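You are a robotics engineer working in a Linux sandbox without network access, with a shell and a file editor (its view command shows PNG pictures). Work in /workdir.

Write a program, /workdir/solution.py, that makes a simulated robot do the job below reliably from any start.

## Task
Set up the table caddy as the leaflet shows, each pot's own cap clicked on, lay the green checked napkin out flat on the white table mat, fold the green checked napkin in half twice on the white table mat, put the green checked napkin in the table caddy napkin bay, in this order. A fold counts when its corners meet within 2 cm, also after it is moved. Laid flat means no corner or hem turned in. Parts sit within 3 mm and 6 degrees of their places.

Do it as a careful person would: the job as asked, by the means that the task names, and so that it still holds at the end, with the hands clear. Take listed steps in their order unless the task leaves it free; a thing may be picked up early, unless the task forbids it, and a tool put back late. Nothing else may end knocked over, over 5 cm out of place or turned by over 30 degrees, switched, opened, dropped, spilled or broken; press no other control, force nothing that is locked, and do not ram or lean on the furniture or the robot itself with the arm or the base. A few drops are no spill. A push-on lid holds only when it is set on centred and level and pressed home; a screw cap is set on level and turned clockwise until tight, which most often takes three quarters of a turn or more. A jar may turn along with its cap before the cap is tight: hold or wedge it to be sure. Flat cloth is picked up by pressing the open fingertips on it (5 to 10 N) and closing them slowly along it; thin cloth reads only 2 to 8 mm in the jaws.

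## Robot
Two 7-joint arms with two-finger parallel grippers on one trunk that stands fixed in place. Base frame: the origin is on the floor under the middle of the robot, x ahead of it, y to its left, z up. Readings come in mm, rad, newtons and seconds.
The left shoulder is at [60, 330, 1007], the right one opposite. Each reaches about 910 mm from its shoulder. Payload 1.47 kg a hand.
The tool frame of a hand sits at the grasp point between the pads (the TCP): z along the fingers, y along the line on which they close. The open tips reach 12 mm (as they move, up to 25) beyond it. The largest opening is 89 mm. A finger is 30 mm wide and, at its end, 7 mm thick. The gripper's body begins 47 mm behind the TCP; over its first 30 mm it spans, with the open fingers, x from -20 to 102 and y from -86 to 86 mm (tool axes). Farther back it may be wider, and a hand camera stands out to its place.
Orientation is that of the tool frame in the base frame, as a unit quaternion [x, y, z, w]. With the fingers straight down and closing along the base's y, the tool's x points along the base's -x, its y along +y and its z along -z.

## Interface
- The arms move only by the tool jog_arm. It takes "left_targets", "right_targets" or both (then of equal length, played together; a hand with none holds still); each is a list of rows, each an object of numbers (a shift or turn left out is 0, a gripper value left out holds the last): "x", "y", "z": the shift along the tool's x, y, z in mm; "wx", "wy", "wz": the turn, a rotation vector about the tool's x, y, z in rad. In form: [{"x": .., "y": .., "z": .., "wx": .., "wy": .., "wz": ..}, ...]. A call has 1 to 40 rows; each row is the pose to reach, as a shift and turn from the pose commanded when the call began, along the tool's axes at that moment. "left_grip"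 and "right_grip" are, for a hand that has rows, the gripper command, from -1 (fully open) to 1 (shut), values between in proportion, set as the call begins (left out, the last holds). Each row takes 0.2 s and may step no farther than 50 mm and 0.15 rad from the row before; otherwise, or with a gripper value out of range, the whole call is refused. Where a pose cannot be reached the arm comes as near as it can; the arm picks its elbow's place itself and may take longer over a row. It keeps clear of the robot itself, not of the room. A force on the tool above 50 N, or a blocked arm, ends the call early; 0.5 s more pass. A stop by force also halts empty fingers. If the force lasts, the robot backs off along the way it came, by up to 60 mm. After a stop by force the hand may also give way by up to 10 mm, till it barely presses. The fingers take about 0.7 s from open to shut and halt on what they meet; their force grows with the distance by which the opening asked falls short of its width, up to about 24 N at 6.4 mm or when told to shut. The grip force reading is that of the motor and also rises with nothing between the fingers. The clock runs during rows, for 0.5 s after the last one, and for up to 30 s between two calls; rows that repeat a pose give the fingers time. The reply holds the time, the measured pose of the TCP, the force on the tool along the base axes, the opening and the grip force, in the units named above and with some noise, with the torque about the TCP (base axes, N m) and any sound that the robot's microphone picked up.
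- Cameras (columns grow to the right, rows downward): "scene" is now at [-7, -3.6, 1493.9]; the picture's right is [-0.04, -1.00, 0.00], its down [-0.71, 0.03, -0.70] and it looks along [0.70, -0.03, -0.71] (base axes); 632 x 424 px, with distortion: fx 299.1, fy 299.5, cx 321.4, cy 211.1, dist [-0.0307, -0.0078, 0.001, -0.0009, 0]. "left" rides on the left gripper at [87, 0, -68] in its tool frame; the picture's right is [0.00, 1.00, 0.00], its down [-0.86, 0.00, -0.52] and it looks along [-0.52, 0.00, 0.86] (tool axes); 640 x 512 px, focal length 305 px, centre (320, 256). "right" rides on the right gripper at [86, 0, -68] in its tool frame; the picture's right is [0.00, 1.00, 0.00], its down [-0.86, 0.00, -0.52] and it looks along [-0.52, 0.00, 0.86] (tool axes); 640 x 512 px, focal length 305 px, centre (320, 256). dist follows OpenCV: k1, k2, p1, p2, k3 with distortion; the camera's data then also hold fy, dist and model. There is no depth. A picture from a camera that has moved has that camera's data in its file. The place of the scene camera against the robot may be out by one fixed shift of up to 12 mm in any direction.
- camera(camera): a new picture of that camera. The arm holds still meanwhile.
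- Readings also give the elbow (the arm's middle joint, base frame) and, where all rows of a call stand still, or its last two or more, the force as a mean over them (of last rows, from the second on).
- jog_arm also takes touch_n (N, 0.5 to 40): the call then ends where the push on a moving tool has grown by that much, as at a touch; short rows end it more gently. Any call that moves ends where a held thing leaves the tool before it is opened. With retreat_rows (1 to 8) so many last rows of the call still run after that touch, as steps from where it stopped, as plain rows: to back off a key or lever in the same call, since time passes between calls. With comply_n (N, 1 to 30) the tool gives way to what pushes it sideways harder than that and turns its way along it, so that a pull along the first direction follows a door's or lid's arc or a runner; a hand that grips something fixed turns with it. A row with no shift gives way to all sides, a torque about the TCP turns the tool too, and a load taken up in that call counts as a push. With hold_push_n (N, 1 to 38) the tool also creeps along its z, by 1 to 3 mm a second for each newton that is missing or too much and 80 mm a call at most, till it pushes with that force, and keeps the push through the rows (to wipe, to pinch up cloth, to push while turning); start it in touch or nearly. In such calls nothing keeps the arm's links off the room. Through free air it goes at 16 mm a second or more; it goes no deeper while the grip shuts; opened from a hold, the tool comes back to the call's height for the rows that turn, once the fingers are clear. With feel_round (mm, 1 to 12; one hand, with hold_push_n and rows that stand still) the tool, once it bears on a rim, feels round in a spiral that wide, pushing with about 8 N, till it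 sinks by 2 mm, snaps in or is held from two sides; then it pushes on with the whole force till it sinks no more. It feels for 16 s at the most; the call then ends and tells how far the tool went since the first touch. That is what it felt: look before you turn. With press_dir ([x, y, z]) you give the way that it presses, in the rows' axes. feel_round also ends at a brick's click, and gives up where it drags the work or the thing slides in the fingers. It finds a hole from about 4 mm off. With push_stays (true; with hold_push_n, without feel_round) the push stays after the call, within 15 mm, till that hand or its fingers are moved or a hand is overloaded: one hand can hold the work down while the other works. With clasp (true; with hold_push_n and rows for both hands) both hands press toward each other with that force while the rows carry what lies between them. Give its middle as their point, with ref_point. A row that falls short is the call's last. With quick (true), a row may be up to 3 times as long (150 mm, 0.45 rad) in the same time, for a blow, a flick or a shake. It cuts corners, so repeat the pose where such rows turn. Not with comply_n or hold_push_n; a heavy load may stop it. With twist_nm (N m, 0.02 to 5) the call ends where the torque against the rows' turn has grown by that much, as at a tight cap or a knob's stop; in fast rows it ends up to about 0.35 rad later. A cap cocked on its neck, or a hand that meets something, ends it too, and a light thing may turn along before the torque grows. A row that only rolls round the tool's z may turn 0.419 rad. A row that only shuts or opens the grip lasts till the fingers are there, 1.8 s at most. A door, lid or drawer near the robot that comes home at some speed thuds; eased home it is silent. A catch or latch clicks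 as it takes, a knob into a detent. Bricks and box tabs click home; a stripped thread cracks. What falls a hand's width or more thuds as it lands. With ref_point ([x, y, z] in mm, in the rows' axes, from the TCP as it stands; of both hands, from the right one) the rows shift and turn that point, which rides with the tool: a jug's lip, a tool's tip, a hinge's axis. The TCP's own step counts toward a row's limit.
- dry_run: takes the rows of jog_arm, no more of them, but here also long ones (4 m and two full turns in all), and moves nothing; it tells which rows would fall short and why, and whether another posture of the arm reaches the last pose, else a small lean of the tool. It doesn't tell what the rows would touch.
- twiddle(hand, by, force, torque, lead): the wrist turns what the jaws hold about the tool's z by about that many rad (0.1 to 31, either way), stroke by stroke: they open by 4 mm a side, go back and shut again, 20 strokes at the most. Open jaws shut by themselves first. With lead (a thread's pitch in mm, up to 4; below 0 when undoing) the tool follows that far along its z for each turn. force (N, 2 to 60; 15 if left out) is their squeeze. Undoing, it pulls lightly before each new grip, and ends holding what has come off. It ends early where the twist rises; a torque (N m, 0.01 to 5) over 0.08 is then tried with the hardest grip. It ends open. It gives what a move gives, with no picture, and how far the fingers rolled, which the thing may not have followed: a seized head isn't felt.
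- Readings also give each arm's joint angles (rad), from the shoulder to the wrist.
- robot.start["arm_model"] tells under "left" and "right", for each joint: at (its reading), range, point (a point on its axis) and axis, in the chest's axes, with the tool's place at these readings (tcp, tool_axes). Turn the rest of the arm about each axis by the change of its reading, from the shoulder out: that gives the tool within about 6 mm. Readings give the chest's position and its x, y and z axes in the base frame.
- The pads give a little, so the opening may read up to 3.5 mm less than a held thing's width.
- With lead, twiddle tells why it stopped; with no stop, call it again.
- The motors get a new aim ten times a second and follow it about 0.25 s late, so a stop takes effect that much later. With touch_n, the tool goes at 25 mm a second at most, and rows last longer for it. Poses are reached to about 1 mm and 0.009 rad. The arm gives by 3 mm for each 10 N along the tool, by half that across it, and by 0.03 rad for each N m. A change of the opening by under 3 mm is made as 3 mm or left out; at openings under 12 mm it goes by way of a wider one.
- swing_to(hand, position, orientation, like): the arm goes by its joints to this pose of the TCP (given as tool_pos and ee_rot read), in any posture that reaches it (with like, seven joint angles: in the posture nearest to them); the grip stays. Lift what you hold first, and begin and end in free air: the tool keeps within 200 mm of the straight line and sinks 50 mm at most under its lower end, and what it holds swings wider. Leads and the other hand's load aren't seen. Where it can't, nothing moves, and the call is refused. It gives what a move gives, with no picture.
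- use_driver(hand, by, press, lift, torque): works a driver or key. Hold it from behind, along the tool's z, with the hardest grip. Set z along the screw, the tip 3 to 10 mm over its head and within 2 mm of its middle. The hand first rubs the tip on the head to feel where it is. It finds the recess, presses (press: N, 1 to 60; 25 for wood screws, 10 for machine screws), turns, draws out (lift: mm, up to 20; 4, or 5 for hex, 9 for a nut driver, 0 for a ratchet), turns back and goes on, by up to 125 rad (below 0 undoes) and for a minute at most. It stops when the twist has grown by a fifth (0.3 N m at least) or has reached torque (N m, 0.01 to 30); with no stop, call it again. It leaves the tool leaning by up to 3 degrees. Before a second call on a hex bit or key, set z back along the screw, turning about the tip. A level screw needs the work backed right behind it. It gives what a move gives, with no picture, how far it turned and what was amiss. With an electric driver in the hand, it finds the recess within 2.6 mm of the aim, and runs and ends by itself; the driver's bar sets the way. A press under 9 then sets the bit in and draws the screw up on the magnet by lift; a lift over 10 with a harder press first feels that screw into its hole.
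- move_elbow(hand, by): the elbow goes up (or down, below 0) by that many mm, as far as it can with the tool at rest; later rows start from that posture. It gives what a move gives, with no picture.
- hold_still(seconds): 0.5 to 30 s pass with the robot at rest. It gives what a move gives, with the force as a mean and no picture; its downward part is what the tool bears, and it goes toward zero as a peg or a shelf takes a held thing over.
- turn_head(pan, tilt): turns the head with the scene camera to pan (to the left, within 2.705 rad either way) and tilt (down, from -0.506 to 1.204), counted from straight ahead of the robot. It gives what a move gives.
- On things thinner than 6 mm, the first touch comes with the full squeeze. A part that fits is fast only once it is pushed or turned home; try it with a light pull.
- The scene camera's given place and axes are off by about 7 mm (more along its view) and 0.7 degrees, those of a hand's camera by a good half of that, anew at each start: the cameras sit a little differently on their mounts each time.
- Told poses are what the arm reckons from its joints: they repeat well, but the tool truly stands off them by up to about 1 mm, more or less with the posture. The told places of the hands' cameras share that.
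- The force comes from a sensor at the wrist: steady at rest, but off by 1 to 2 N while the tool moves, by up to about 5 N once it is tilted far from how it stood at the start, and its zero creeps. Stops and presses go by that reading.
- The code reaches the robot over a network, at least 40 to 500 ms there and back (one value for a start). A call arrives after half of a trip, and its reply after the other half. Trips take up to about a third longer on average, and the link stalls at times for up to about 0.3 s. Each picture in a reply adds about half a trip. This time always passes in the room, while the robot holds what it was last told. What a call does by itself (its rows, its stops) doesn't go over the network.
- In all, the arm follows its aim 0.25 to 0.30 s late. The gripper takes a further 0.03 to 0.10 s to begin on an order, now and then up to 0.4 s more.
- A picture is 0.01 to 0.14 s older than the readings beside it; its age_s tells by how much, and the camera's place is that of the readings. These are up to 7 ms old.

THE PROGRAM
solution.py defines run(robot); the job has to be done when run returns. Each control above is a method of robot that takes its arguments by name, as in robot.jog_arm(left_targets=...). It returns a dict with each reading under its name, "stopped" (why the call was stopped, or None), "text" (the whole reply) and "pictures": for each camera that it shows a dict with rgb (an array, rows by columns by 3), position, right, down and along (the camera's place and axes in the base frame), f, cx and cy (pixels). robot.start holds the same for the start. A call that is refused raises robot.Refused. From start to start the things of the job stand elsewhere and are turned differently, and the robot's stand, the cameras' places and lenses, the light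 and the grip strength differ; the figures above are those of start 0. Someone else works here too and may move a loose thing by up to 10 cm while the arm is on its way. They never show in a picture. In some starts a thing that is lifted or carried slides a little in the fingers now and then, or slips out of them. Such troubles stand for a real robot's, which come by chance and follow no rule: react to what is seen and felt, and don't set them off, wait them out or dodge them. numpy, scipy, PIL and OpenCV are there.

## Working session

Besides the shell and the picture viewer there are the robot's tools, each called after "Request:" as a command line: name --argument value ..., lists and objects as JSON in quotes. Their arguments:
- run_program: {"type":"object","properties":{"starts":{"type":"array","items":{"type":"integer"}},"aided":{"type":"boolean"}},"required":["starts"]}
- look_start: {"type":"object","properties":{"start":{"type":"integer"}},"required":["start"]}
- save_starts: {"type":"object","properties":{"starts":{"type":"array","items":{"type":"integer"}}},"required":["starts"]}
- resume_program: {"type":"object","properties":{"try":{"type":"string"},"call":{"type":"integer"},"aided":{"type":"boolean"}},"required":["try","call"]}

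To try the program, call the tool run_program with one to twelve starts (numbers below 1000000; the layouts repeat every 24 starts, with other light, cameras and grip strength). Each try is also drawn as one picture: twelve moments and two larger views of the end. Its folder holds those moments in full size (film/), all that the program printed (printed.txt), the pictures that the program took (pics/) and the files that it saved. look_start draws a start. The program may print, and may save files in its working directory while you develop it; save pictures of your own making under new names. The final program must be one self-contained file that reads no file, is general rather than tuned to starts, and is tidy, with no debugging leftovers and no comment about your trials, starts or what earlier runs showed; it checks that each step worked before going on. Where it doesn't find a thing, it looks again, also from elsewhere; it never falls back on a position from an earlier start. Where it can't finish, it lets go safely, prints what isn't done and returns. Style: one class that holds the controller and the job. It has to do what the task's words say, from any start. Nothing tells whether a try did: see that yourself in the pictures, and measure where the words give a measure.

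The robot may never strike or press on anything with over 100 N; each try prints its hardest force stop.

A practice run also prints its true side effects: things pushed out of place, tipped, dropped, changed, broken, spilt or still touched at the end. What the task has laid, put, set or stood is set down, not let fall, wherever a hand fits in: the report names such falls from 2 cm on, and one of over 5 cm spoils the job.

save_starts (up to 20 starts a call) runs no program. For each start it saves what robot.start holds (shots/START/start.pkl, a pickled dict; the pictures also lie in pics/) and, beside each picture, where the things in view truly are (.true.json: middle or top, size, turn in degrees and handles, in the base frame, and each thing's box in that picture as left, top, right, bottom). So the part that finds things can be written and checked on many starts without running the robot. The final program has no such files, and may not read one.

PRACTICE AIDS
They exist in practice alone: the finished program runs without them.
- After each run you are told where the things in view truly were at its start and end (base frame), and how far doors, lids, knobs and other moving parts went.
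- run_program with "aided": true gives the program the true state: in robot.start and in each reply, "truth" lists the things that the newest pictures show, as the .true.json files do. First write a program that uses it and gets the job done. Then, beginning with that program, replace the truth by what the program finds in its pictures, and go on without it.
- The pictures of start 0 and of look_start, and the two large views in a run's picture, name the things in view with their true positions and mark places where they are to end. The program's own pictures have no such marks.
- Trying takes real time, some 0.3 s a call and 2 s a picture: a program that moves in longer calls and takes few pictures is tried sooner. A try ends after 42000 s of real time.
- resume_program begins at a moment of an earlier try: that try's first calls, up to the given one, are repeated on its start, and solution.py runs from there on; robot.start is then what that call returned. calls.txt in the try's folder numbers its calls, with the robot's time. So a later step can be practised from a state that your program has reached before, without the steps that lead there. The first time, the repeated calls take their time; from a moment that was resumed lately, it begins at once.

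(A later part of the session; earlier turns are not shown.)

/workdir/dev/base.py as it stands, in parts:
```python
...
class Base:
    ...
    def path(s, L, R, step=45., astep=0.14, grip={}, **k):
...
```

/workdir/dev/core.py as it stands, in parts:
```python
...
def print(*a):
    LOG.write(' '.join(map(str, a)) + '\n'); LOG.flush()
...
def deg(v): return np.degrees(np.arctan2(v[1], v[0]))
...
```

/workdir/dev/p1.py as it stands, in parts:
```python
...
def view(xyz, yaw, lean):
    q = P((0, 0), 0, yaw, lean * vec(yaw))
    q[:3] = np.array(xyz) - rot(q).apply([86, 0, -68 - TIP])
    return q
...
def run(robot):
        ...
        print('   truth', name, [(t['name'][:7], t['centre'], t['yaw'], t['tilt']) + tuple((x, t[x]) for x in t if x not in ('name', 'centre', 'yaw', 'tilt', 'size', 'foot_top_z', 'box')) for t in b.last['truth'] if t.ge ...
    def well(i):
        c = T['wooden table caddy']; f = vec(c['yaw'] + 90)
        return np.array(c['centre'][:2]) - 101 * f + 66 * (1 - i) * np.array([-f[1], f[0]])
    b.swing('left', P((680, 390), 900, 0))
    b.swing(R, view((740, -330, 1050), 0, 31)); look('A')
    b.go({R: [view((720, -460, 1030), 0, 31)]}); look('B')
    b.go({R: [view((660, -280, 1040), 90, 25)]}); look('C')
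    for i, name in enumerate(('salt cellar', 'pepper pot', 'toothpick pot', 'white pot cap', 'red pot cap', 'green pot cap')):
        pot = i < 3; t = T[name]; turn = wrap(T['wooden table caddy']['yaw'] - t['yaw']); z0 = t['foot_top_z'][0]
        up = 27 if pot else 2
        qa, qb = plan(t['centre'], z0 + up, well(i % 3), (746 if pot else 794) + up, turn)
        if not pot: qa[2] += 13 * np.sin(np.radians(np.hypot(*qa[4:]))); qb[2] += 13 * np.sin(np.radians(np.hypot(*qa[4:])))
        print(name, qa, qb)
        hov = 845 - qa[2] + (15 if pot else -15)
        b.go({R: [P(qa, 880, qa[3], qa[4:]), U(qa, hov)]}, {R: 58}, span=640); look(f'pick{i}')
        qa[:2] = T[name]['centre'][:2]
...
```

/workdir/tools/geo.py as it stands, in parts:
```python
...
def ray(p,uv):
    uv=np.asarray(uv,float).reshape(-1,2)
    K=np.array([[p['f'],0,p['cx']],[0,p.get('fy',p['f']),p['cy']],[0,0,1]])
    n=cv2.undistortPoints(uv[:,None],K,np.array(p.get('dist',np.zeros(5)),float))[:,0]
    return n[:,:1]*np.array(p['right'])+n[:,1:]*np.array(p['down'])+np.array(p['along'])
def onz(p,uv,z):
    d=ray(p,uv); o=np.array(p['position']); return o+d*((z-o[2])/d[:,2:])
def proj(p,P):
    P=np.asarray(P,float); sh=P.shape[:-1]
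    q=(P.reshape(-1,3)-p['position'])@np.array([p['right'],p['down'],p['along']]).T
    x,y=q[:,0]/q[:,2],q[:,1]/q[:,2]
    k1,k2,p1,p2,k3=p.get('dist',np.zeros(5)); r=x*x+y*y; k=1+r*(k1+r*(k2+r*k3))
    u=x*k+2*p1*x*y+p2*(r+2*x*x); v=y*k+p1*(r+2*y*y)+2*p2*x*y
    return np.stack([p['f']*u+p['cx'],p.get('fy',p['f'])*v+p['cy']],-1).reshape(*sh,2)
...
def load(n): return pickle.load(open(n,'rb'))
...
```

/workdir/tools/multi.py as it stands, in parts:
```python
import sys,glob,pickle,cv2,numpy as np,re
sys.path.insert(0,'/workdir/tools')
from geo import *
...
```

View /workdir/view/a.png

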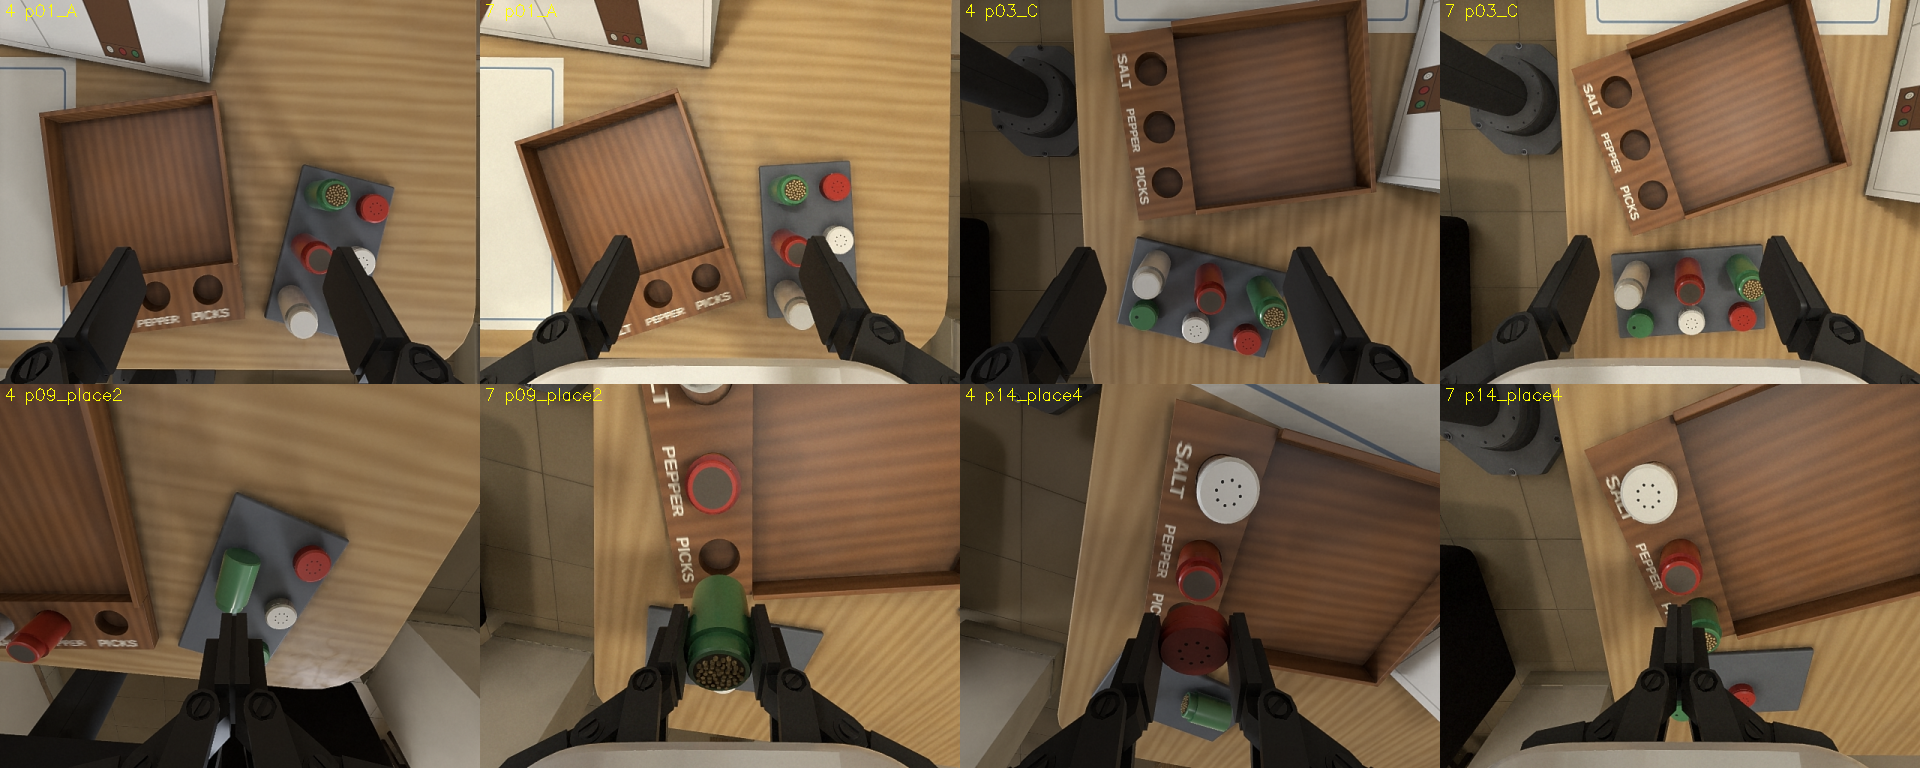

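```bash
cd /workdir
cat > dev/fit.py <<'E'
import sys; sys.path.insert(0,'/workdir/tools')
from geo import *
import glob,re
POT=[[(17,0),(18,1.5),(18,51)],[(15,51),(15,59),(14,60)],[(12,60)]]
SUNK=[[(18,16),(18,51)]]+POT[1:]
CAP=[[(18,0),(18,12.5),(16.5,14)],[(16.5,14)]]
WELL=[[(18.6,0)]]
A=np.linspace(0,2*np.pi,48,endpoint=False); RING=np.stack([np.cos(A),np.sin(A),0*A],1)
def sample(img,uv):
    uv=np.asarray(uv,np.float32); o=cv2.remap(img,uv.reshape(-1,uv.shape[-2],2),None,cv2.INTER_LINEAR,borderMode=cv2.BORDER_REPLICATE)
    return o.reshape(uv.shape[:-1]+img.shape[2:])
def prep(p):
    if 'log' not in p: p['log']=np.log(cv2.GaussianBlur(p['rgb'].astype(np.float32),(0,0),0.7)+12)
    return p
def outline(p,shape,at,turn=Rot.identity()):
    pts=[];nor=[]
    for piece in shape:
        uv=proj(p,at+turn.apply(np.vstack([r*RING+[0,0,z] for r,z in piece]))).astype(np.float32)
        h=cv2.convexHull(uv)[:,0]; e=np.roll(h,-1,0)-h; ln=np.linalg.norm(e,axis=1); c=np.r_[0,np.cumsum(ln)]
        s=np.arange(0,c[-1],2.5); i=np.searchsorted(c,s,'right')-1; t=e[i]/ln[i,None]
        pts.append(h[i]+t*(s-c[i])[:,None]); nor.append(t[:,::-1]*[1,-1])
    return np.vstack(pts),np.vstack(nor)
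def fit(p,shape,at,reach=6.,rise=0.,turn=Rot.identity(),keep=None):
    at=np.array(at,float); prep(p)
    for k in (1,.3,.1):
        uv,n=outline(p,shape,at,turn)
        if keep is not None: m=keep(uv); uv,n=uv[m],n[m]
        mid=at+turn.apply([0,0,shape[0][-1][1]*.7]); depth=(mid-p['position'])@p['along']
        X=p['position']+ray(p,uv)*depth
        J=np.stack([((proj(p,X+e)-proj(p,X))*n).sum(1) for e in np.eye(3)])
        g=np.linspace(-1,1,15); view=(mid-p['position'])/(mid-p['position'])[2]
        D=np.stack(np.meshgrid(g*reach*k,g*reach*k,g*rise*k**.7 if rise else 0),-1).reshape(-1,3); D[:,:2]+=D[:,2:]*view[:2]
        off=D@J; T=np.arange(-np.ceil(np.abs(off).max())-2,np.ceil(np.abs(off).max())+2.1,.25)
        w=max(.7,reach*k*p['f']/depth/7)
        E=np.linalg.norm(sample(p['log'],uv[:,None]+(T+w)[:,None]*n[:,None])-sample(p['log'],uv[:,None]+(T-w)[:,None]*n[:,None]),axis=2)
        E=E/(E+0.3)
        S=E[np.arange(len(uv)),np.rint((off-T[0])*4).astype(int)].mean(1)
        at=at+D[S.argmax()]
    return at,S.max()
def runs(n): return sorted(glob.glob(f'/workdir/runs/{n:03d}_*'),key=lambda d:int(re.findall(r'\d+',d)[-1]))
def vec(a): return np.array([np.cos(np.radians(a)), np.sin(np.radians(a))])
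def wells(c):
    f=vec(c['yaw']+90); return [np.r_[np.array(c['centre'][:2])-101*f+66*(1-i)*np.array([-f[1],f[0]]),762] for i in range(3)]
NAMES=('salt cellar','pepper pot','toothpick pot','white pot cap','red pot cap','green pot cap')
def crop(p,shape,at,S=3,half=55,txt='',turn=Rot.identity()):
    uv,n=outline(p,shape,at,turn); c=(uv.max(0)+uv.min(0))/2; half=max(half,(uv.max(0)-uv.min(0)).max()/2+6); S=160/half
    M=np.array([[S,0,160-S*c[0]],[0,S,160-S*c[1]]]); im=cv2.warpAffine(p['rgb'][:,:,::-1].copy(),M,(320,320),flags=cv2.INTER_CUBIC)
    im=(255*(im/255.)**.7).astype(np.uint8)
    for u in uv[::2]: cv2.circle(im,tuple(np.rint(M@[*u,1]).astype(int)),1,(255,255,0),-1)
    cv2.putText(im,txt,(2,14),0,.45,(0,255,255),1); return im
def sheet(ims,cols=6):
    ims=list(ims)
    while len(ims)%cols: ims.append(ims[0]*0)
    cv2.imwrite('/workdir/view/a.png',np.vstack([np.hstack(ims[i:i+cols]) for i in range(0,len(ims),cols)]))
E
cat > /tmp/t.py <<'E'
import sys; sys.path.insert(0,'/workdir/dev')
from fit import *
np.set_printoptions(precision=1,suppress=True,linewidth=200)
ims=[]
for d in runs(15):
    rows={}
    for i in range(6):
        for kind in ('pick','place'):
            D=load(glob.glob(d+f'/p*_{kind}{i}.pkl')[0]); p=D['pic']; T={t['name']:t for t in D['truth']}
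            R=Rot.from_quat(D['read']['right_ee_rot']); t=T[NAMES[i]]; base=np.array(t['centre'])-[0,0,30 if i<3 else 7]
            jobs=[(kind if kind=='pick' else 'held',POT if i<3 else CAP,base)]
            if kind=='place': jobs.append(('aim',WELL,wells(T['wooden table caddy'])[i]) if i<3 else ('aim',SUNK,np.array(T[NAMES[i-3]]['centre'])-[0,0,30]))
            for tag,shape,at in jobs:
                a,s=fit(p,shape,at,6); e=R.inv().apply(a-at)
                rows.setdefault(tag,[]).append(f'{e[0]:4.1f},{e[1]:4.1f}({s:.2f})')
                if d.endswith(('start0','start9')) and (i in (0,2,3) ): ims.append(crop(p,shape,a,txt=f'{tag}{i} {s:.2f}'))
    print(d.split('_')[-1])
    for k,v in rows.items(): print('  ',k.ljust(5),*v)
sheet(ims)
E
python3 /tmp/t.py
```

```text
start0
   pick   1.1,-0.0(0.37)  1.5, 0.4(0.42)  1.3, 0.6(0.42)  0.5,-0.2(0.59)  0.6, 0.3(0.50)  0.6,-0.2(0.44)
   held   1.4,-0.1(0.34)  1.7, 0.4(0.37)  0.6, 0.7(0.50)  0.9, 0.3(0.55)  1.2, 0.1(0.51)  1.5, 0.1(0.45)
   aim    0.0,-0.6(0.67) -0.1,-0.2(0.71)  0.2, 0.1(0.70)  1.0,-0.8(0.44)  1.0,-0.2(0.49)  1.2,-0.2(0.50)
start1
   pick   1.8, 0.6(0.36)  2.1, 0.4(0.42)  2.0, 0.3(0.40)  1.3, 0.3(0.52)  1.2,-0.3(0.48)  1.8,-0.3(0.40)
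   held   3.2,-0.1(0.37)  0.8, 0.6(0.41)  3.1, 0.8(0.47)  1.0, 0.5(0.48)  1.6, 0.1(0.56)  2.1, 0.7(0.58)
   aim    5.1, 1.6(0.73)  5.1, 1.3(0.69)  4.7, 1.1(0.59)  4.1,-0.3(0.40)  3.0, 0.1(0.46)  3.6, 0.1(0.49)
start2
   pick  -0.8,-1.8(0.35)  0.2,-1.5(0.37)  3.4,-3.0(0.36) -0.3,-1.1(0.53) -0.2,-1.4(0.45) -0.6,-2.6(0.35)
   held   3.5,-0.7(0.27)  4.0,-3.1(0.35)  4.0,-0.8(0.37)  2.7,-2.8(0.33)  2.7,-1.3(0.43)  4.7,-2.0(0.46)
   aim    0.4,-0.4(0.68)  0.4,-1.6(0.62)  0.4,-1.6(0.54) -0.5,-1.6(0.39)  0.5,-2.0(0.36)  0.8,-2.1(0.44)
start3
   pick  -0.9, 0.8(0.32) -1.1, 1.5(0.38)  2.1,-0.9(0.35) -1.5, 1.2(0.54) -1.5, 1.7(0.46) -1.4, 1.2(0.38)
   held  -0.2, 1.5(0.33) -1.1, 1.3(0.39) -1.2, 0.9(0.42) -0.5, 1.9(0.42) -0.3, 2.1(0.47)  1.2, 1.8(0.37)
   aim    0.0, 2.4(0.71) -0.5, 1.7(0.70)  0.1, 1.7(0.66) -2.7, 1.0(0.40)  0.2, 0.7(0.40) -0.2, 1.2(0.41)
start4
   pick  -3.8,-4.3(0.29) -3.4,-3.8(0.40)  1.2,-4.1(0.39) -4.0,-4.4(0.48) -4.1,-3.5(0.49) -3.8,-3.9(0.39)
   held  -1.1,-2.3(0.31) -2.4,-2.9(0.31) -4.8,-4.7(0.21) -7.8,-2.0(0.38) -6.2,-2.0(0.44) -6.2,-2.3(0.41)
   aim   -3.4,-2.2(0.71) -3.2,-2.0(0.68) -3.4,-6.5(0.74) -3.4,-2.0(0.35) -2.3,-2.8(0.43)  7.8, 2.0(0.20)
start7
   pick  -2.1,-0.7(0.31)  1.7,-2.1(0.33)  2.3,-2.1(0.34) -0.2,-0.3(0.52)  0.0,-1.2(0.44) -0.3,-0.9(0.36)
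   held   4.6, 2.0(0.28)  5.9,-2.6(0.30)  8.7,-4.7(0.32)  4.2,-2.3(0.37)  8.0,-5.7(0.37)  6.0, 0.9(0.38)
   aim   -1.7, 0.4(0.51) -2.2, 1.1(0.48) -1.0, 0.4(0.42) -1.4, 0.4(0.39) -1.5,-0.5(0.37) -1.2, 0.9(0.42)
start9
   pick   0.6,-3.3(0.36)  0.7,-2.9(0.41)  0.4,-2.7(0.38)  0.4,-3.0(0.51) -0.3,-2.7(0.47)  0.4,-3.2(0.37)
   held   1.1,-4.1(0.34) -0.3,-4.5(0.45) -0.2,-3.8(0.50) -0.5,-3.7(0.47)  0.0,-3.8(0.56) -0.5,-4.4(0.59)
   aim    0.3,-3.4(0.66)  0.3,-2.9(0.61)  0.6,-2.3(0.70)  0.4,-3.8(0.39)  1.3,-4.0(0.44)  0.7,-4.2(0.46)
start16
   pick  -2.1, 1.2(0.34) -2.2, 1.1(0.39) -2.4, 0.9(0.38) -2.8, 0.9(0.48) -3.3, 0.3(0.45) -3.1, 0.9(0.37)
   held  -1.8,-0.2(0.31) -4.5, 0.3(0.38) -3.5,-0.3(0.41) -4.4,-0.1(0.41) -3.5, 0.4(0.52) -2.8,-0.1(0.57)
   aim   -2.3, 0.1(0.64) -0.6, 0.6(0.67) -0.4, 0.1(0.48) -2.0,-0.2(0.37) -1.0, 0.6(0.42) -0.8,-0.1(0.44)
```

View /workdir/view/a.png

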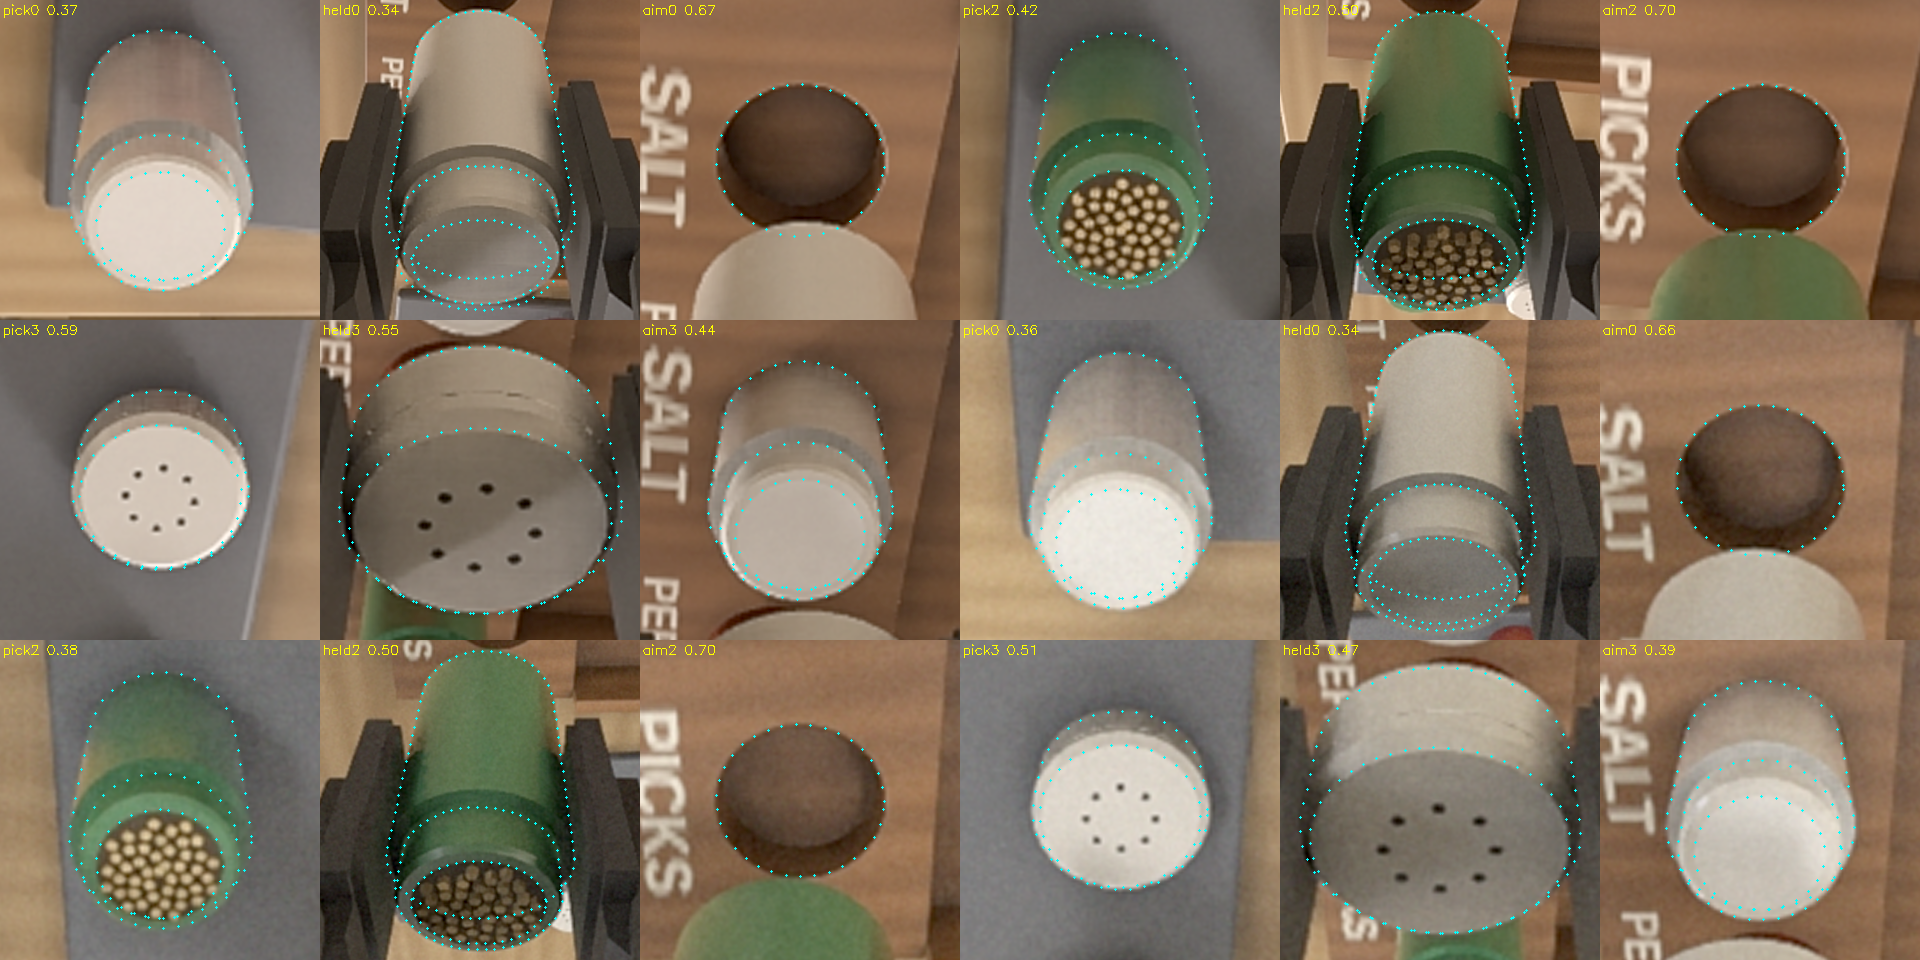

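```bash
cd /workdir && cat >> dev/fit.py <<'E'
from scipy.optimize import least_squares
def fixed(p,m):
    ax=np.array([p['right'],p['down'],p['along']]); q={k:v for k,v in p.items()}
    q['position']=p['position']+m[:3]@ax
    q['right'],q['down'],q['along']=Rot.from_rotvec(m[3:]/300).as_matrix()@ax
    return q
def calibrate(obs,feats,m=np.zeros(6)):
    """obs: (pic, feature index, pixel); feats n x 3"""
    feats=np.array(feats)
    def res(v):
        X=np.c_[v[6:].reshape(-1,2),feats[:,2]]; r=[v[:6]/10]
        for p,idx,uv in obs: r.append((proj(fixed(p,v[:6]),X[idx])-uv).ravel())
        return np.concatenate(r)
    r=least_squares(res,np.r_[m,feats[:,:2].ravel()],loss='cauchy',f_scale=.7)
    return r.x[:6],np.c_[r.x[6:].reshape(-1,2),feats[:,2]],r.fun[6:]
def fingers(p,R,tcp,w,uv):
    d=R.inv().apply(ray(p,uv)); o=R.inv().apply(p['position']-tcp); hit=np.zeros(len(d),bool)
    for x in (15,0,-15):
        q=o+d*((x-o[0])/d[:,:1]); hit|=(q[:,2]<24)&(np.abs(q[:,1])>w/2-1.5)&(np.abs(q[:,1])<w/2+12+(24-q[:,2])*.6)
    return hit
E
cat > /tmp/t.py <<'E'
import sys; sys.path.insert(0,'/workdir/dev')
from fit import *
np.set_printoptions(precision=1,suppress=True,linewidth=200)
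POT[:]=[[(17,0),(18,1.5),(18,49)],[(15,49),(15,59),(14,60)],[(12,60)]]; SUNK[:]=[[(18,16),(18,49)]]+POT[1:]
ims=[]; M={}
def get(d,n):
    D=load(glob.glob(d+f'/p*_{n}.pkl')[0]); D['T']={t['name']:t for t in D['truth']}; prep(D['pic']); D['R']=Rot.from_quat(D['read']['right_ee_rot'])
    D['keep']=lambda p:(lambda uv:~fingers(p,D['R'],np.array(D['read']['right_tool_pos']),D['read']['right_grip_width'],uv))
    return D
for d in runs(15):
    V=[get(d,n) for n in sys.argv[1:]]; T={**V[0]['T'],**V[1]['T']}
    F=[(WELL,w) for w in wells(T['wooden table caddy'])]+[(POT if i<3 else CAP,np.r_[T[n]['centre'][:2],748]) for i,n in enumerate(NAMES)]
    m=np.zeros(6); top=np.array([[0,0,s[0][-1][1]] for s,_ in F]); X=np.array([a for _,a in F])
    for it in range(2):
        obs=[]
        for D in V:
            p=fixed(D['pic'],m); idx=[];uv=[]
            for i,(s,_) in enumerate(F):
                o,_=outline(p,s,X[i])
                if D['keep'](p)(o).mean()<.9 or (o.min(0)<3).any() or (o.max(0)>[637,470]).any(): continue
                a,sc=fit(p,s,X[i],8 if it==0 else 3); idx.append(i); uv.append(proj(p,a+top[i]))
            obs.append((D['pic'],idx,np.array(uv).reshape(-1,2)))
        m,Y,r=calibrate(obs,X+top,m); X=Y-top
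    M[d]=m
    print(d.split('_')[-1],m,[len(o[1]) for o in obs],'rms',np.median(abs(r)).round(2),'mean err',(X-[a for _,a in F])[3:,:2].mean(0))
    rows={}
    for i in range(6):
        for kind in ('pick','place'):
            D=get(d,f'{kind}{i}'); p=fixed(D['pic'],m); T=D['T']; R=D['R']; t=T[NAMES[i]]; base=np.array(t['centre'])-[0,0,30 if i<3 else 7]
            jobs=[(kind if kind=='pick' else 'held',POT if i<3 else CAP,base)]
            if kind=='place': jobs.append(('aim',WELL,wells(T['wooden table caddy'])[i]) if i<3 else ('aim',SUNK,np.array(T[NAMES[i-3]]['centre'])-[0,0,30]))
            for tag,shape,at in jobs:
                a,s=fit(p,shape,at,5,keep=D['keep'](p)); e=R.inv().apply(a-at)
                rows.setdefault(tag,[]).append(f'{e[0]:4.1f},{e[1]:4.1f}({s:.2f})')
                if d.endswith(('start7','start2')) and (i in (0,1,5) ): ims.append(crop(p,shape,a,txt=f'{tag}{i} {s:.2f}'))
    for k,v in rows.items(): print('  ',k.ljust(5),*v)
sheet(ims); pickle.dump(M,open('/tmp/M.pkl','wb'))
E
python3 /tmp/t.py B C A pick0
```

```text
start0 [ 0.4  1.9  0.2 -1.3 -0.6 -2.3] [5, 8, 2, 5] rms 0.06 mean err [-0. -1.]
   pick  -0.5, 1.0(0.37) -0.1, 1.4(0.42) -0.4, 1.5(0.42) -0.8, 0.6(0.58) -0.8, 1.1(0.50) -0.7, 0.8(0.43)
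   held  -0.4, 0.4(0.33) -0.4, 0.9(0.38) -2.0, 1.1(0.52) -1.0, 0.8(0.56) -0.6, 0.3(0.50) -0.3, 0.4(0.49)
   aim   -1.3, 0.5(0.67) -1.3, 0.8(0.71) -1.3, 1.2(0.70) -0.9, 0.1(0.42) -0.8, 0.7(0.48) -1.2, 0.8(0.51)
start1 [-0.6  0.8  4.6  2.   0.5  1. ] [6, 8, 5, 4] rms 0.11 mean err [-0.9  0.5]
   pick  -1.1,-0.4(0.38) -0.9,-0.4(0.44) -0.7,-0.6(0.43) -1.5,-0.6(0.55) -1.3,-1.2(0.48) -1.0,-1.4(0.39)
   held   0.9,-0.7(0.30)  1.6, 0.1(0.43)  1.0, 0.2(0.48)  1.0,-0.4(0.52)  1.8,-0.9(0.49)  1.9,-0.3(0.48)
   aim    2.0, 0.6(0.75)  2.1, 0.3(0.73)  1.8, 0.3(0.62)  1.3,-1.0(0.42)  0.2,-0.6(0.46)  1.0,-0.9(0.50)
start2 [ 1.6  0.4 -3.5 -0.2  0.1  2.3] [6, 6, 3, 4] rms 0.09 mean err [-0.3  0.3]
   pick  -0.4,-0.4(0.35) -0.1,-0.1(0.41) -0.3,-0.4(0.39) -0.3, 0.2(0.53) -0.3, 0.1(0.47) -0.6,-0.9(0.37)
   held  -0.1,-0.2(0.32)  0.6,-0.2(0.41)  0.2, 0.2(0.45)  1.2, 0.5(0.43)  0.1, 0.4(0.45)  1.4, 0.3(0.42)
   aim    0.6, 0.9(0.71)  0.8,-0.2(0.66)  0.6,-0.2(0.55)  0.2, 0.0(0.36) -1.0,-0.7(0.36) -0.0,-0.6(0.44)
start3 [-0.8 -1.7 -1.3  2.2  0.5  0.3] [5, 7, 3, 4] rms 0.1 mean err [-0.8 -0.2]
   pick  -0.6,-0.4(0.30) -0.9, 0.4(0.38)  2.5,-1.9(0.35) -0.8, 0.1(0.54) -1.0, 0.6(0.47) -0.9, 0.3(0.39)
   held   0.1, 0.4(0.27) -0.4, 0.3(0.42) -0.6,-0.1(0.45)  0.2, 0.9(0.47) -0.1, 0.8(0.52)  0.8, 0.5(0.42)
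   aim    0.6, 1.4(0.71) -0.1, 0.6(0.71)  0.6, 0.5(0.68) -0.6, 0.2(0.37) -0.2,-0.3(0.40)  0.4, 0.0(0.42)
start4 [ 3.2 -2.5  3.  -1.2  0.3 -1.2] [6, 7, 4, 6] rms 0.11 mean err [-0.2  0.9]
   pick  -0.5,-1.1(0.36)  0.2,-0.9(0.42)  0.6,-1.1(0.43) -0.2,-0.9(0.57) -1.0,-0.3(0.51) -0.7,-0.6(0.43)
   held   0.2, 0.6(0.35) -0.9, 0.5(0.40) -6.0,-5.0(0.22) -0.2, 0.9(0.52) -0.2, 0.9(0.46)  0.0, 0.8(0.48)
   aim    0.0, 0.9(0.76)  0.0, 1.1(0.74)  2.6,-0.3(0.75)  0.2, 1.1(0.43)  0.4, 0.1(0.48)  8.1,-2.8(0.13)
start7 [  0.7  -1.2 -11.3   0.9  -0.3   1. ] [6, 8, 4, 6] rms 0.1 mean err [0.2 0. ]Traceback (most recent call last):
  File "/tmp/t.py", line 33, in <module>
    a,s=fit(p,shape,at,5,keep=D['keep'](p)); e=R.inv().apply(a-at)
        ~~~^^^^^^^^^^^^^^^^^^^^^^^^^^^^^^^^
  File "/workdir/dev/fit.py", line 29, in fit
    X=p['position']+ray(p,uv)*depth
                    ~~~^^^^^^
  File "/workdir/tools/geo.py", line 6, in ray
    n=cv2.undistortPoints(uv[:,None],K,np.array(p.get('dist',np.zeros(5)),float))[:,0]
      ~~~~~~~~~~~~~~~~~~~^^^^^^^^^^^^^^^^^^^^^^^^^^^^^^^^^^^^^^^^^^^^^^^^^^^^^^^^
cv2.error: OpenCV(4.12.0) /io/opencv/modules/calib3d/src/undistort.dispatch.cpp:347: error: (-215:Assertion failed) CV_IS_MAT(_src) && CV_IS_MAT(_dst) && (_src->rows == 1 || _src->cols == 1) && (_dst->rows == 1 || _dst->cols == 1) && _src->cols + _src->rows - 1 == _dst->rows + _dst->cols - 1 && (CV_MAT_TYPE(_src->type) == CV_32FC2 || CV_MAT_TYPE(_src->type) == CV_64FC2) && (CV_MAT_TYPE(_dst->type) == CV_32FC2 || CV_MAT_TYPE(_dst->type) == CV_64FC2) in function 'cvUndistortPointsInternal'
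```

View /workdir/view/a.png

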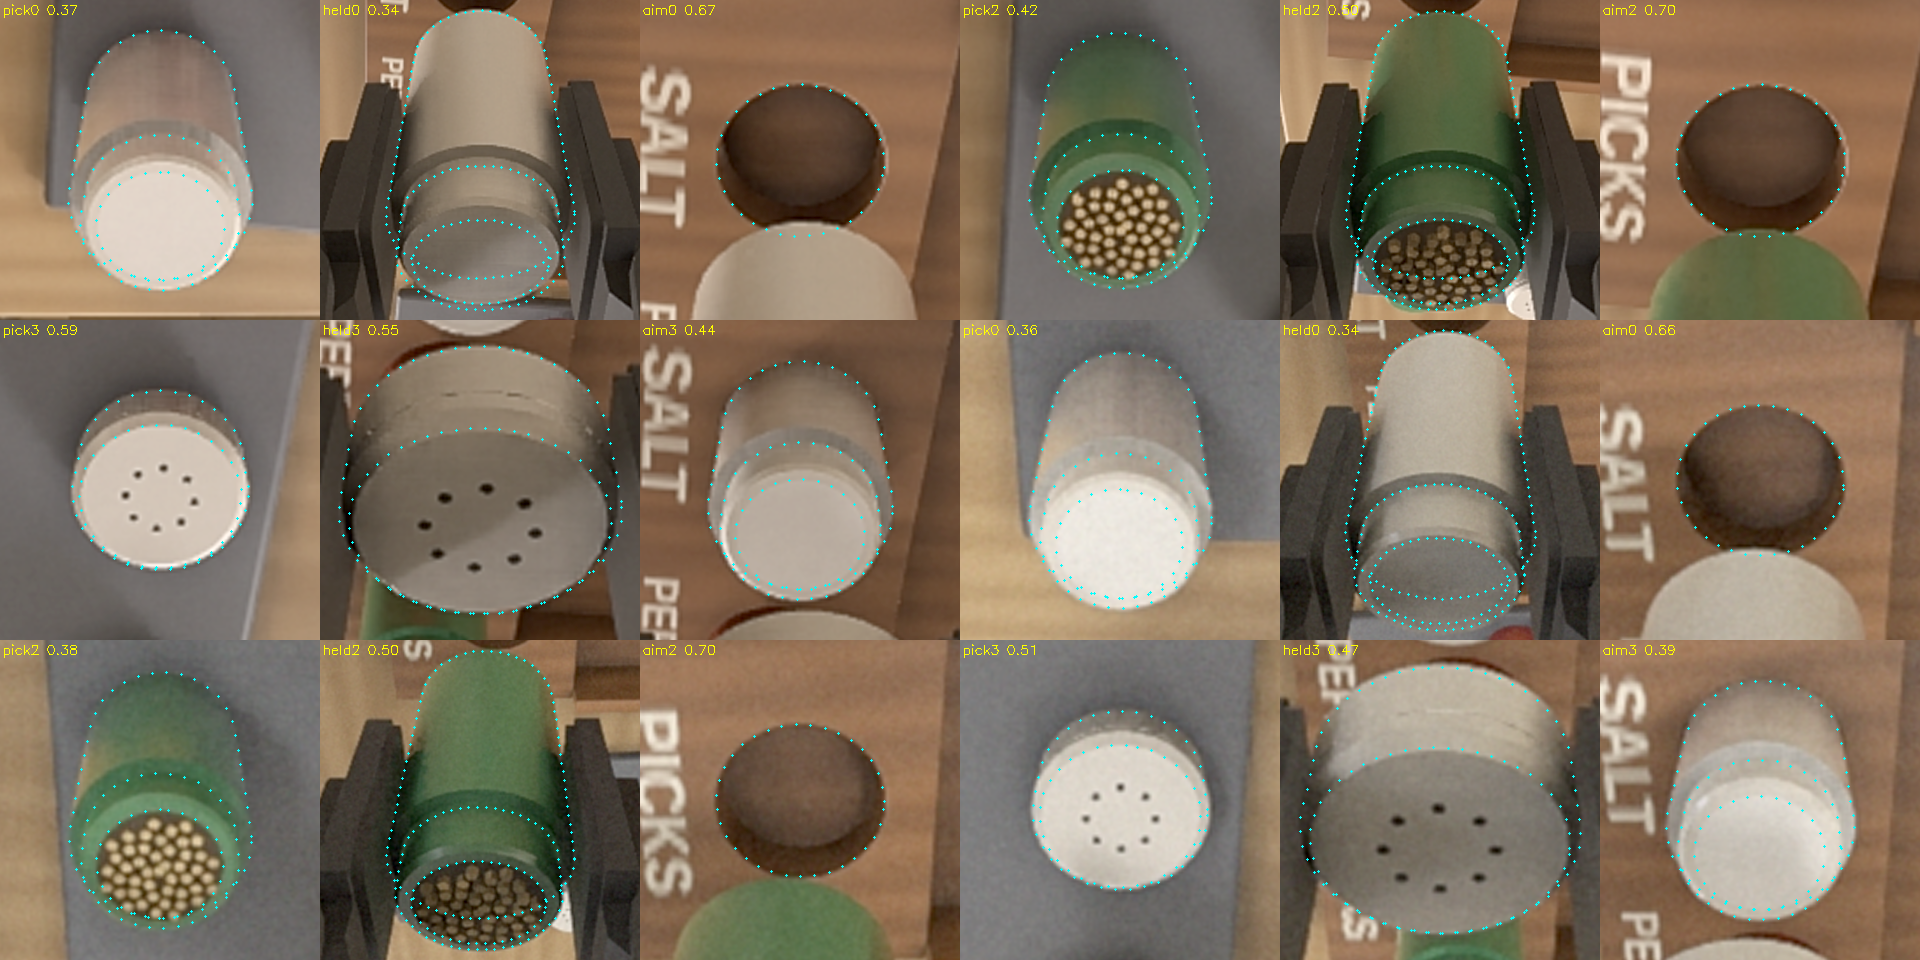

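```bash
cd /workdir && sed -i 's/        if keep is not None: m=keep(uv); uv,n=uv\[m\],n\[m\]/        if keep is not None:\n            m=keep(uv); uv,n=uv[m],n[m]\n            if len(uv)<10: return at,0./' dev/fit.py && python3 /tmp/t.py B C A pick0 | tail -12 && cat > /tmp/u.py <<'E'
import sys; sys.path.insert(0,'/workdir/dev')
from fit import *
M=pickle.load(open('/tmp/M.pkl','rb'))
def score(p,shape,at):
    uv,n=outline(p,shape,at); E=np.linalg.norm(sample(p['log'],(uv+.7*n)[None])-sample(p['log'],(uv-.7*n)[None]),axis=2); return (E/(E+.3)).mean()
def data(ids):
    out=[]
    for d in runs(15):
        for i in ids:
            D=load(glob.glob(d+f'/p*_pick{i}.pkl')[0]); t=[t for t in D['truth'] if t['name']==NAMES[i]][0]
            out.append([fixed(prep(D['pic']),M[d]),np.r_[t['centre'][:2],748.]])
    return out
for ids,make,v in (((0,1,2),lambda v:[[(v[0],0),(v[1],v[2]),(v[1],v[3])],[(v[4],v[3]),(v[4],v[5]),(v[6],60)],[(v[7],v[8])]],[17,18,1.5,49,15,59,14,12,60]),((3,4,5),lambda v:[[(v[0],0),(v[1],v[2]),(v[3],14)],[(v[3],14)]],[18,18,12.5,16.5])):
    X=data(ids); v=np.array(v,float)
    for it in range(3):
        for x in X: x[1]=fit(x[0],make(v),x[1],2.5)[0]
        for j in range(len(v)):
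            c=[v+np.eye(len(v))[j]*s for s in (-1,-.5,-.2,0,.2,.5,1)]; S=[np.mean([score(p,make(u),a) for p,a in X]) for u in c]; v=c[np.argmax(S)]
        print(v.round(1),max(S))
E
python3 /tmp/u.py
```

```text
start7 [  0.7  -1.2 -11.3   0.9  -0.3   1. ] [6, 8, 4, 6] rms 0.1 mean err [0.2 0. ]
   pick   0.6, 0.2(0.39)  0.3,-0.4(0.44)  0.0,-0.1(0.41) -0.6, 0.4(0.55) -0.9,-0.4(0.48) -0.6,-0.2(0.41)
   held   1.3,-0.3(0.29) -0.3, 0.9(0.47)  0.1, 1.4(0.51) -0.2, 0.8(0.56)  0.0, 0.0(0.00) -0.3, 0.9(0.57)
   aim    0.5, 1.4(0.74)  0.2, 1.8(0.73)  1.1, 1.2(0.68)  0.0, 0.5(0.42)  0.1, 1.1(0.47) -0.1, 1.0(0.50)
start9 [ 3.8  1.4  2.2 -0.7  0.5 -0.6] [6, 9, 3, 4] rms 0.08 mean err [-0.6 -1. ]
   pick  -0.9, 0.4(0.36) -1.1, 0.6(0.41) -1.1, 0.9(0.38) -0.9, 0.6(0.53) -1.7, 1.0(0.47) -1.1, 0.3(0.37)
   held   0.5, 0.7(0.27) -0.9,-1.1(0.43) -0.8,-0.2(0.49) -1.5,-0.1(0.47)  0.0,-0.8(0.46) -1.3,-0.9(0.49)
   aim   -1.3, 0.4(0.66) -1.3, 0.6(0.61) -0.9, 1.1(0.70) -1.1,-0.2(0.39) -0.6,-0.5(0.43) -0.9,-0.8(0.46)
start16 [-0.7 -2.4  3.2  0.7  0.2  1. ] [6, 7, 4, 5] rms 0.18 mean err [-0.4 -0.1]
   pick  -0.3, 0.6(0.37) -0.6, 0.1(0.41) -0.6,-0.1(0.40) -1.0, 0.1(0.53) -1.5,-0.4(0.46) -1.1,-0.1(0.38)
   held   0.6,-0.6(0.29)  0.4,-0.8(0.35)  1.2,-0.9(0.41)  0.3,-1.0(0.48)  0.8,-0.7(0.47)  1.9,-1.5(0.42)
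   aim   -0.5,-0.8(0.64)  1.1,-0.3(0.68)  1.2,-0.6(0.49) -0.1,-0.9(0.39)  0.5,-0.3(0.42)  0.9,-0.7(0.46)
[17.5 18.2  1.7 49.5 15.  58.8 13.  11.8 59.8] 0.39495197
[17.7 18.2  2.7 49.5 15.  58.8 12.  11.8 59.8] 0.39569113
[17.7 18.2  3.7 49.5 15.  58.8 11.  11.8 59.8] 0.39586118
[18.2 17.8 12.3 16.5] 0.4788895
[18.4 17.8 12.1 16.5] 0.48210326
[18.4 17.8 11.9 16.5] 0.4829605
```

```bash
cd /workdir && python3 - <<'E'
s=open('dev/fit.py').read()
s=s.replace("POT=[[(17,0),(18,1.5),(18,51)],[(15,51),(15,59),(14,60)],[(12,60)]]","POT=[[(17.6,0),(18.1,2),(18.1,49.5)],[(15,49.5),(15,59)],[(11.8,60)]]").replace("SUNK=[[(18,16),(18,51)]]","SUNK=[[(18.1,16),(18.1,49.5)]]").replace("CAP=[[(18,0),(18,12.5),(16.5,14)]","CAP=[[(18.2,0),(17.9,12.2),(16.5,14)]")
open('dev/fit.py','w').write(s)
E
cat > /tmp/u.py <<'E'
import sys; sys.path.insert(0,'/workdir/dev')
from fit import *
np.set_printoptions(precision=2,suppress=True,linewidth=200)
M=pickle.load(open('/tmp/M.pkl','rb')); S={}
for d in runs(15):
  for v in ('C','B'):
    D=load(glob.glob(d+f'/p*_{v}.pkl')[0]); p=fixed(prep(D['pic']),M[d]); T={t['name']:t for t in D['truth']}
    def add(k,pts):
        l=np.median(sample(p['log'],proj(p,pts)[None])[0],0); S.setdefault(k,[]).append([l[1],l[0]-l[1],l[2]-l[0]])
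    for i,n in enumerate(NAMES):
        if n in T: add(n,np.r_[T[n]['centre'][:2],808 if i<3 else 762]+13.3*RING)
    w=wells(T['wooden table caddy']); add('well',w[2]+12*RING); add('block',w[2]+25*RING)
    add('board',np.r_[T['little grey board']['centre'][:2],748]+12*RING); add('table',[860,-450,740]+20*RING)
    if v=='C': add('mat',[800,-60,740]+5*RING)
for k,v in S.items(): print(k.ljust(14),'min',np.min(v,0),'max',np.max(v,0))
print(np.c_[np.array(S['salt cellar'])[:,0],np.array(S['white pot cap'])[:,0],np.array(S['table'])[:,0],np.array(S['board'])[:,0]].T)
E
python3 /tmp/u.py
```

```text
salt cellar    min [ 5.04  0.02 -0.21] max [ 5.4   0.1  -0.07]
pepper pot     min [ 4.05  0.67 -0.99] max [ 4.39  0.8  -0.8 ]
toothpick pot  min [ 3.73 -0.28 -0.23] max [5.16 0.11 0.03]
white pot cap  min [ 5.13  0.02 -0.19] max [ 5.43  0.09 -0.07]
red pot cap    min [ 3.97  0.85 -1.25] max [ 4.38  1.01 -1.01]
green pot cap  min [ 4.62 -0.42 -0.11] max [ 4.94 -0.22  0.05]
well           min [ 3.55  0.07 -0.81] max [ 4.25  0.41 -0.17]
block          min [ 3.69  0.06 -0.8 ] max [ 4.72  0.4  -0.16]
board          min [ 4.16  0.   -0.44] max [4.6  0.29 0.01]
table          min [ 3.81  0.05 -0.69] max [ 5.02  0.28 -0.15]
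mat            min [ 3.6   0.04 -0.91] max [ 5.35  0.4  -0.12]
[[5.21 5.25 5.09 5.4  5.04 5.28 5.23 5.3  5.1  5.11 5.19 5.4  5.08 5.33 5.09 5.36]
 [5.28 5.29 5.35 5.35 5.3  5.29 5.29 5.32 5.22 5.13 5.43 5.43 5.31 5.33 5.35 5.36]
 [3.81 4.8  3.97 4.98 4.52 4.86 3.85 4.86 4.51 4.67 4.8  5.02 4.31 4.9  4.   4.91]
 [4.26 4.32 4.2  4.51 4.3  4.47 4.26 4.48 4.18 4.18 4.32 4.6  4.16 4.47 4.35 4.47]]
```

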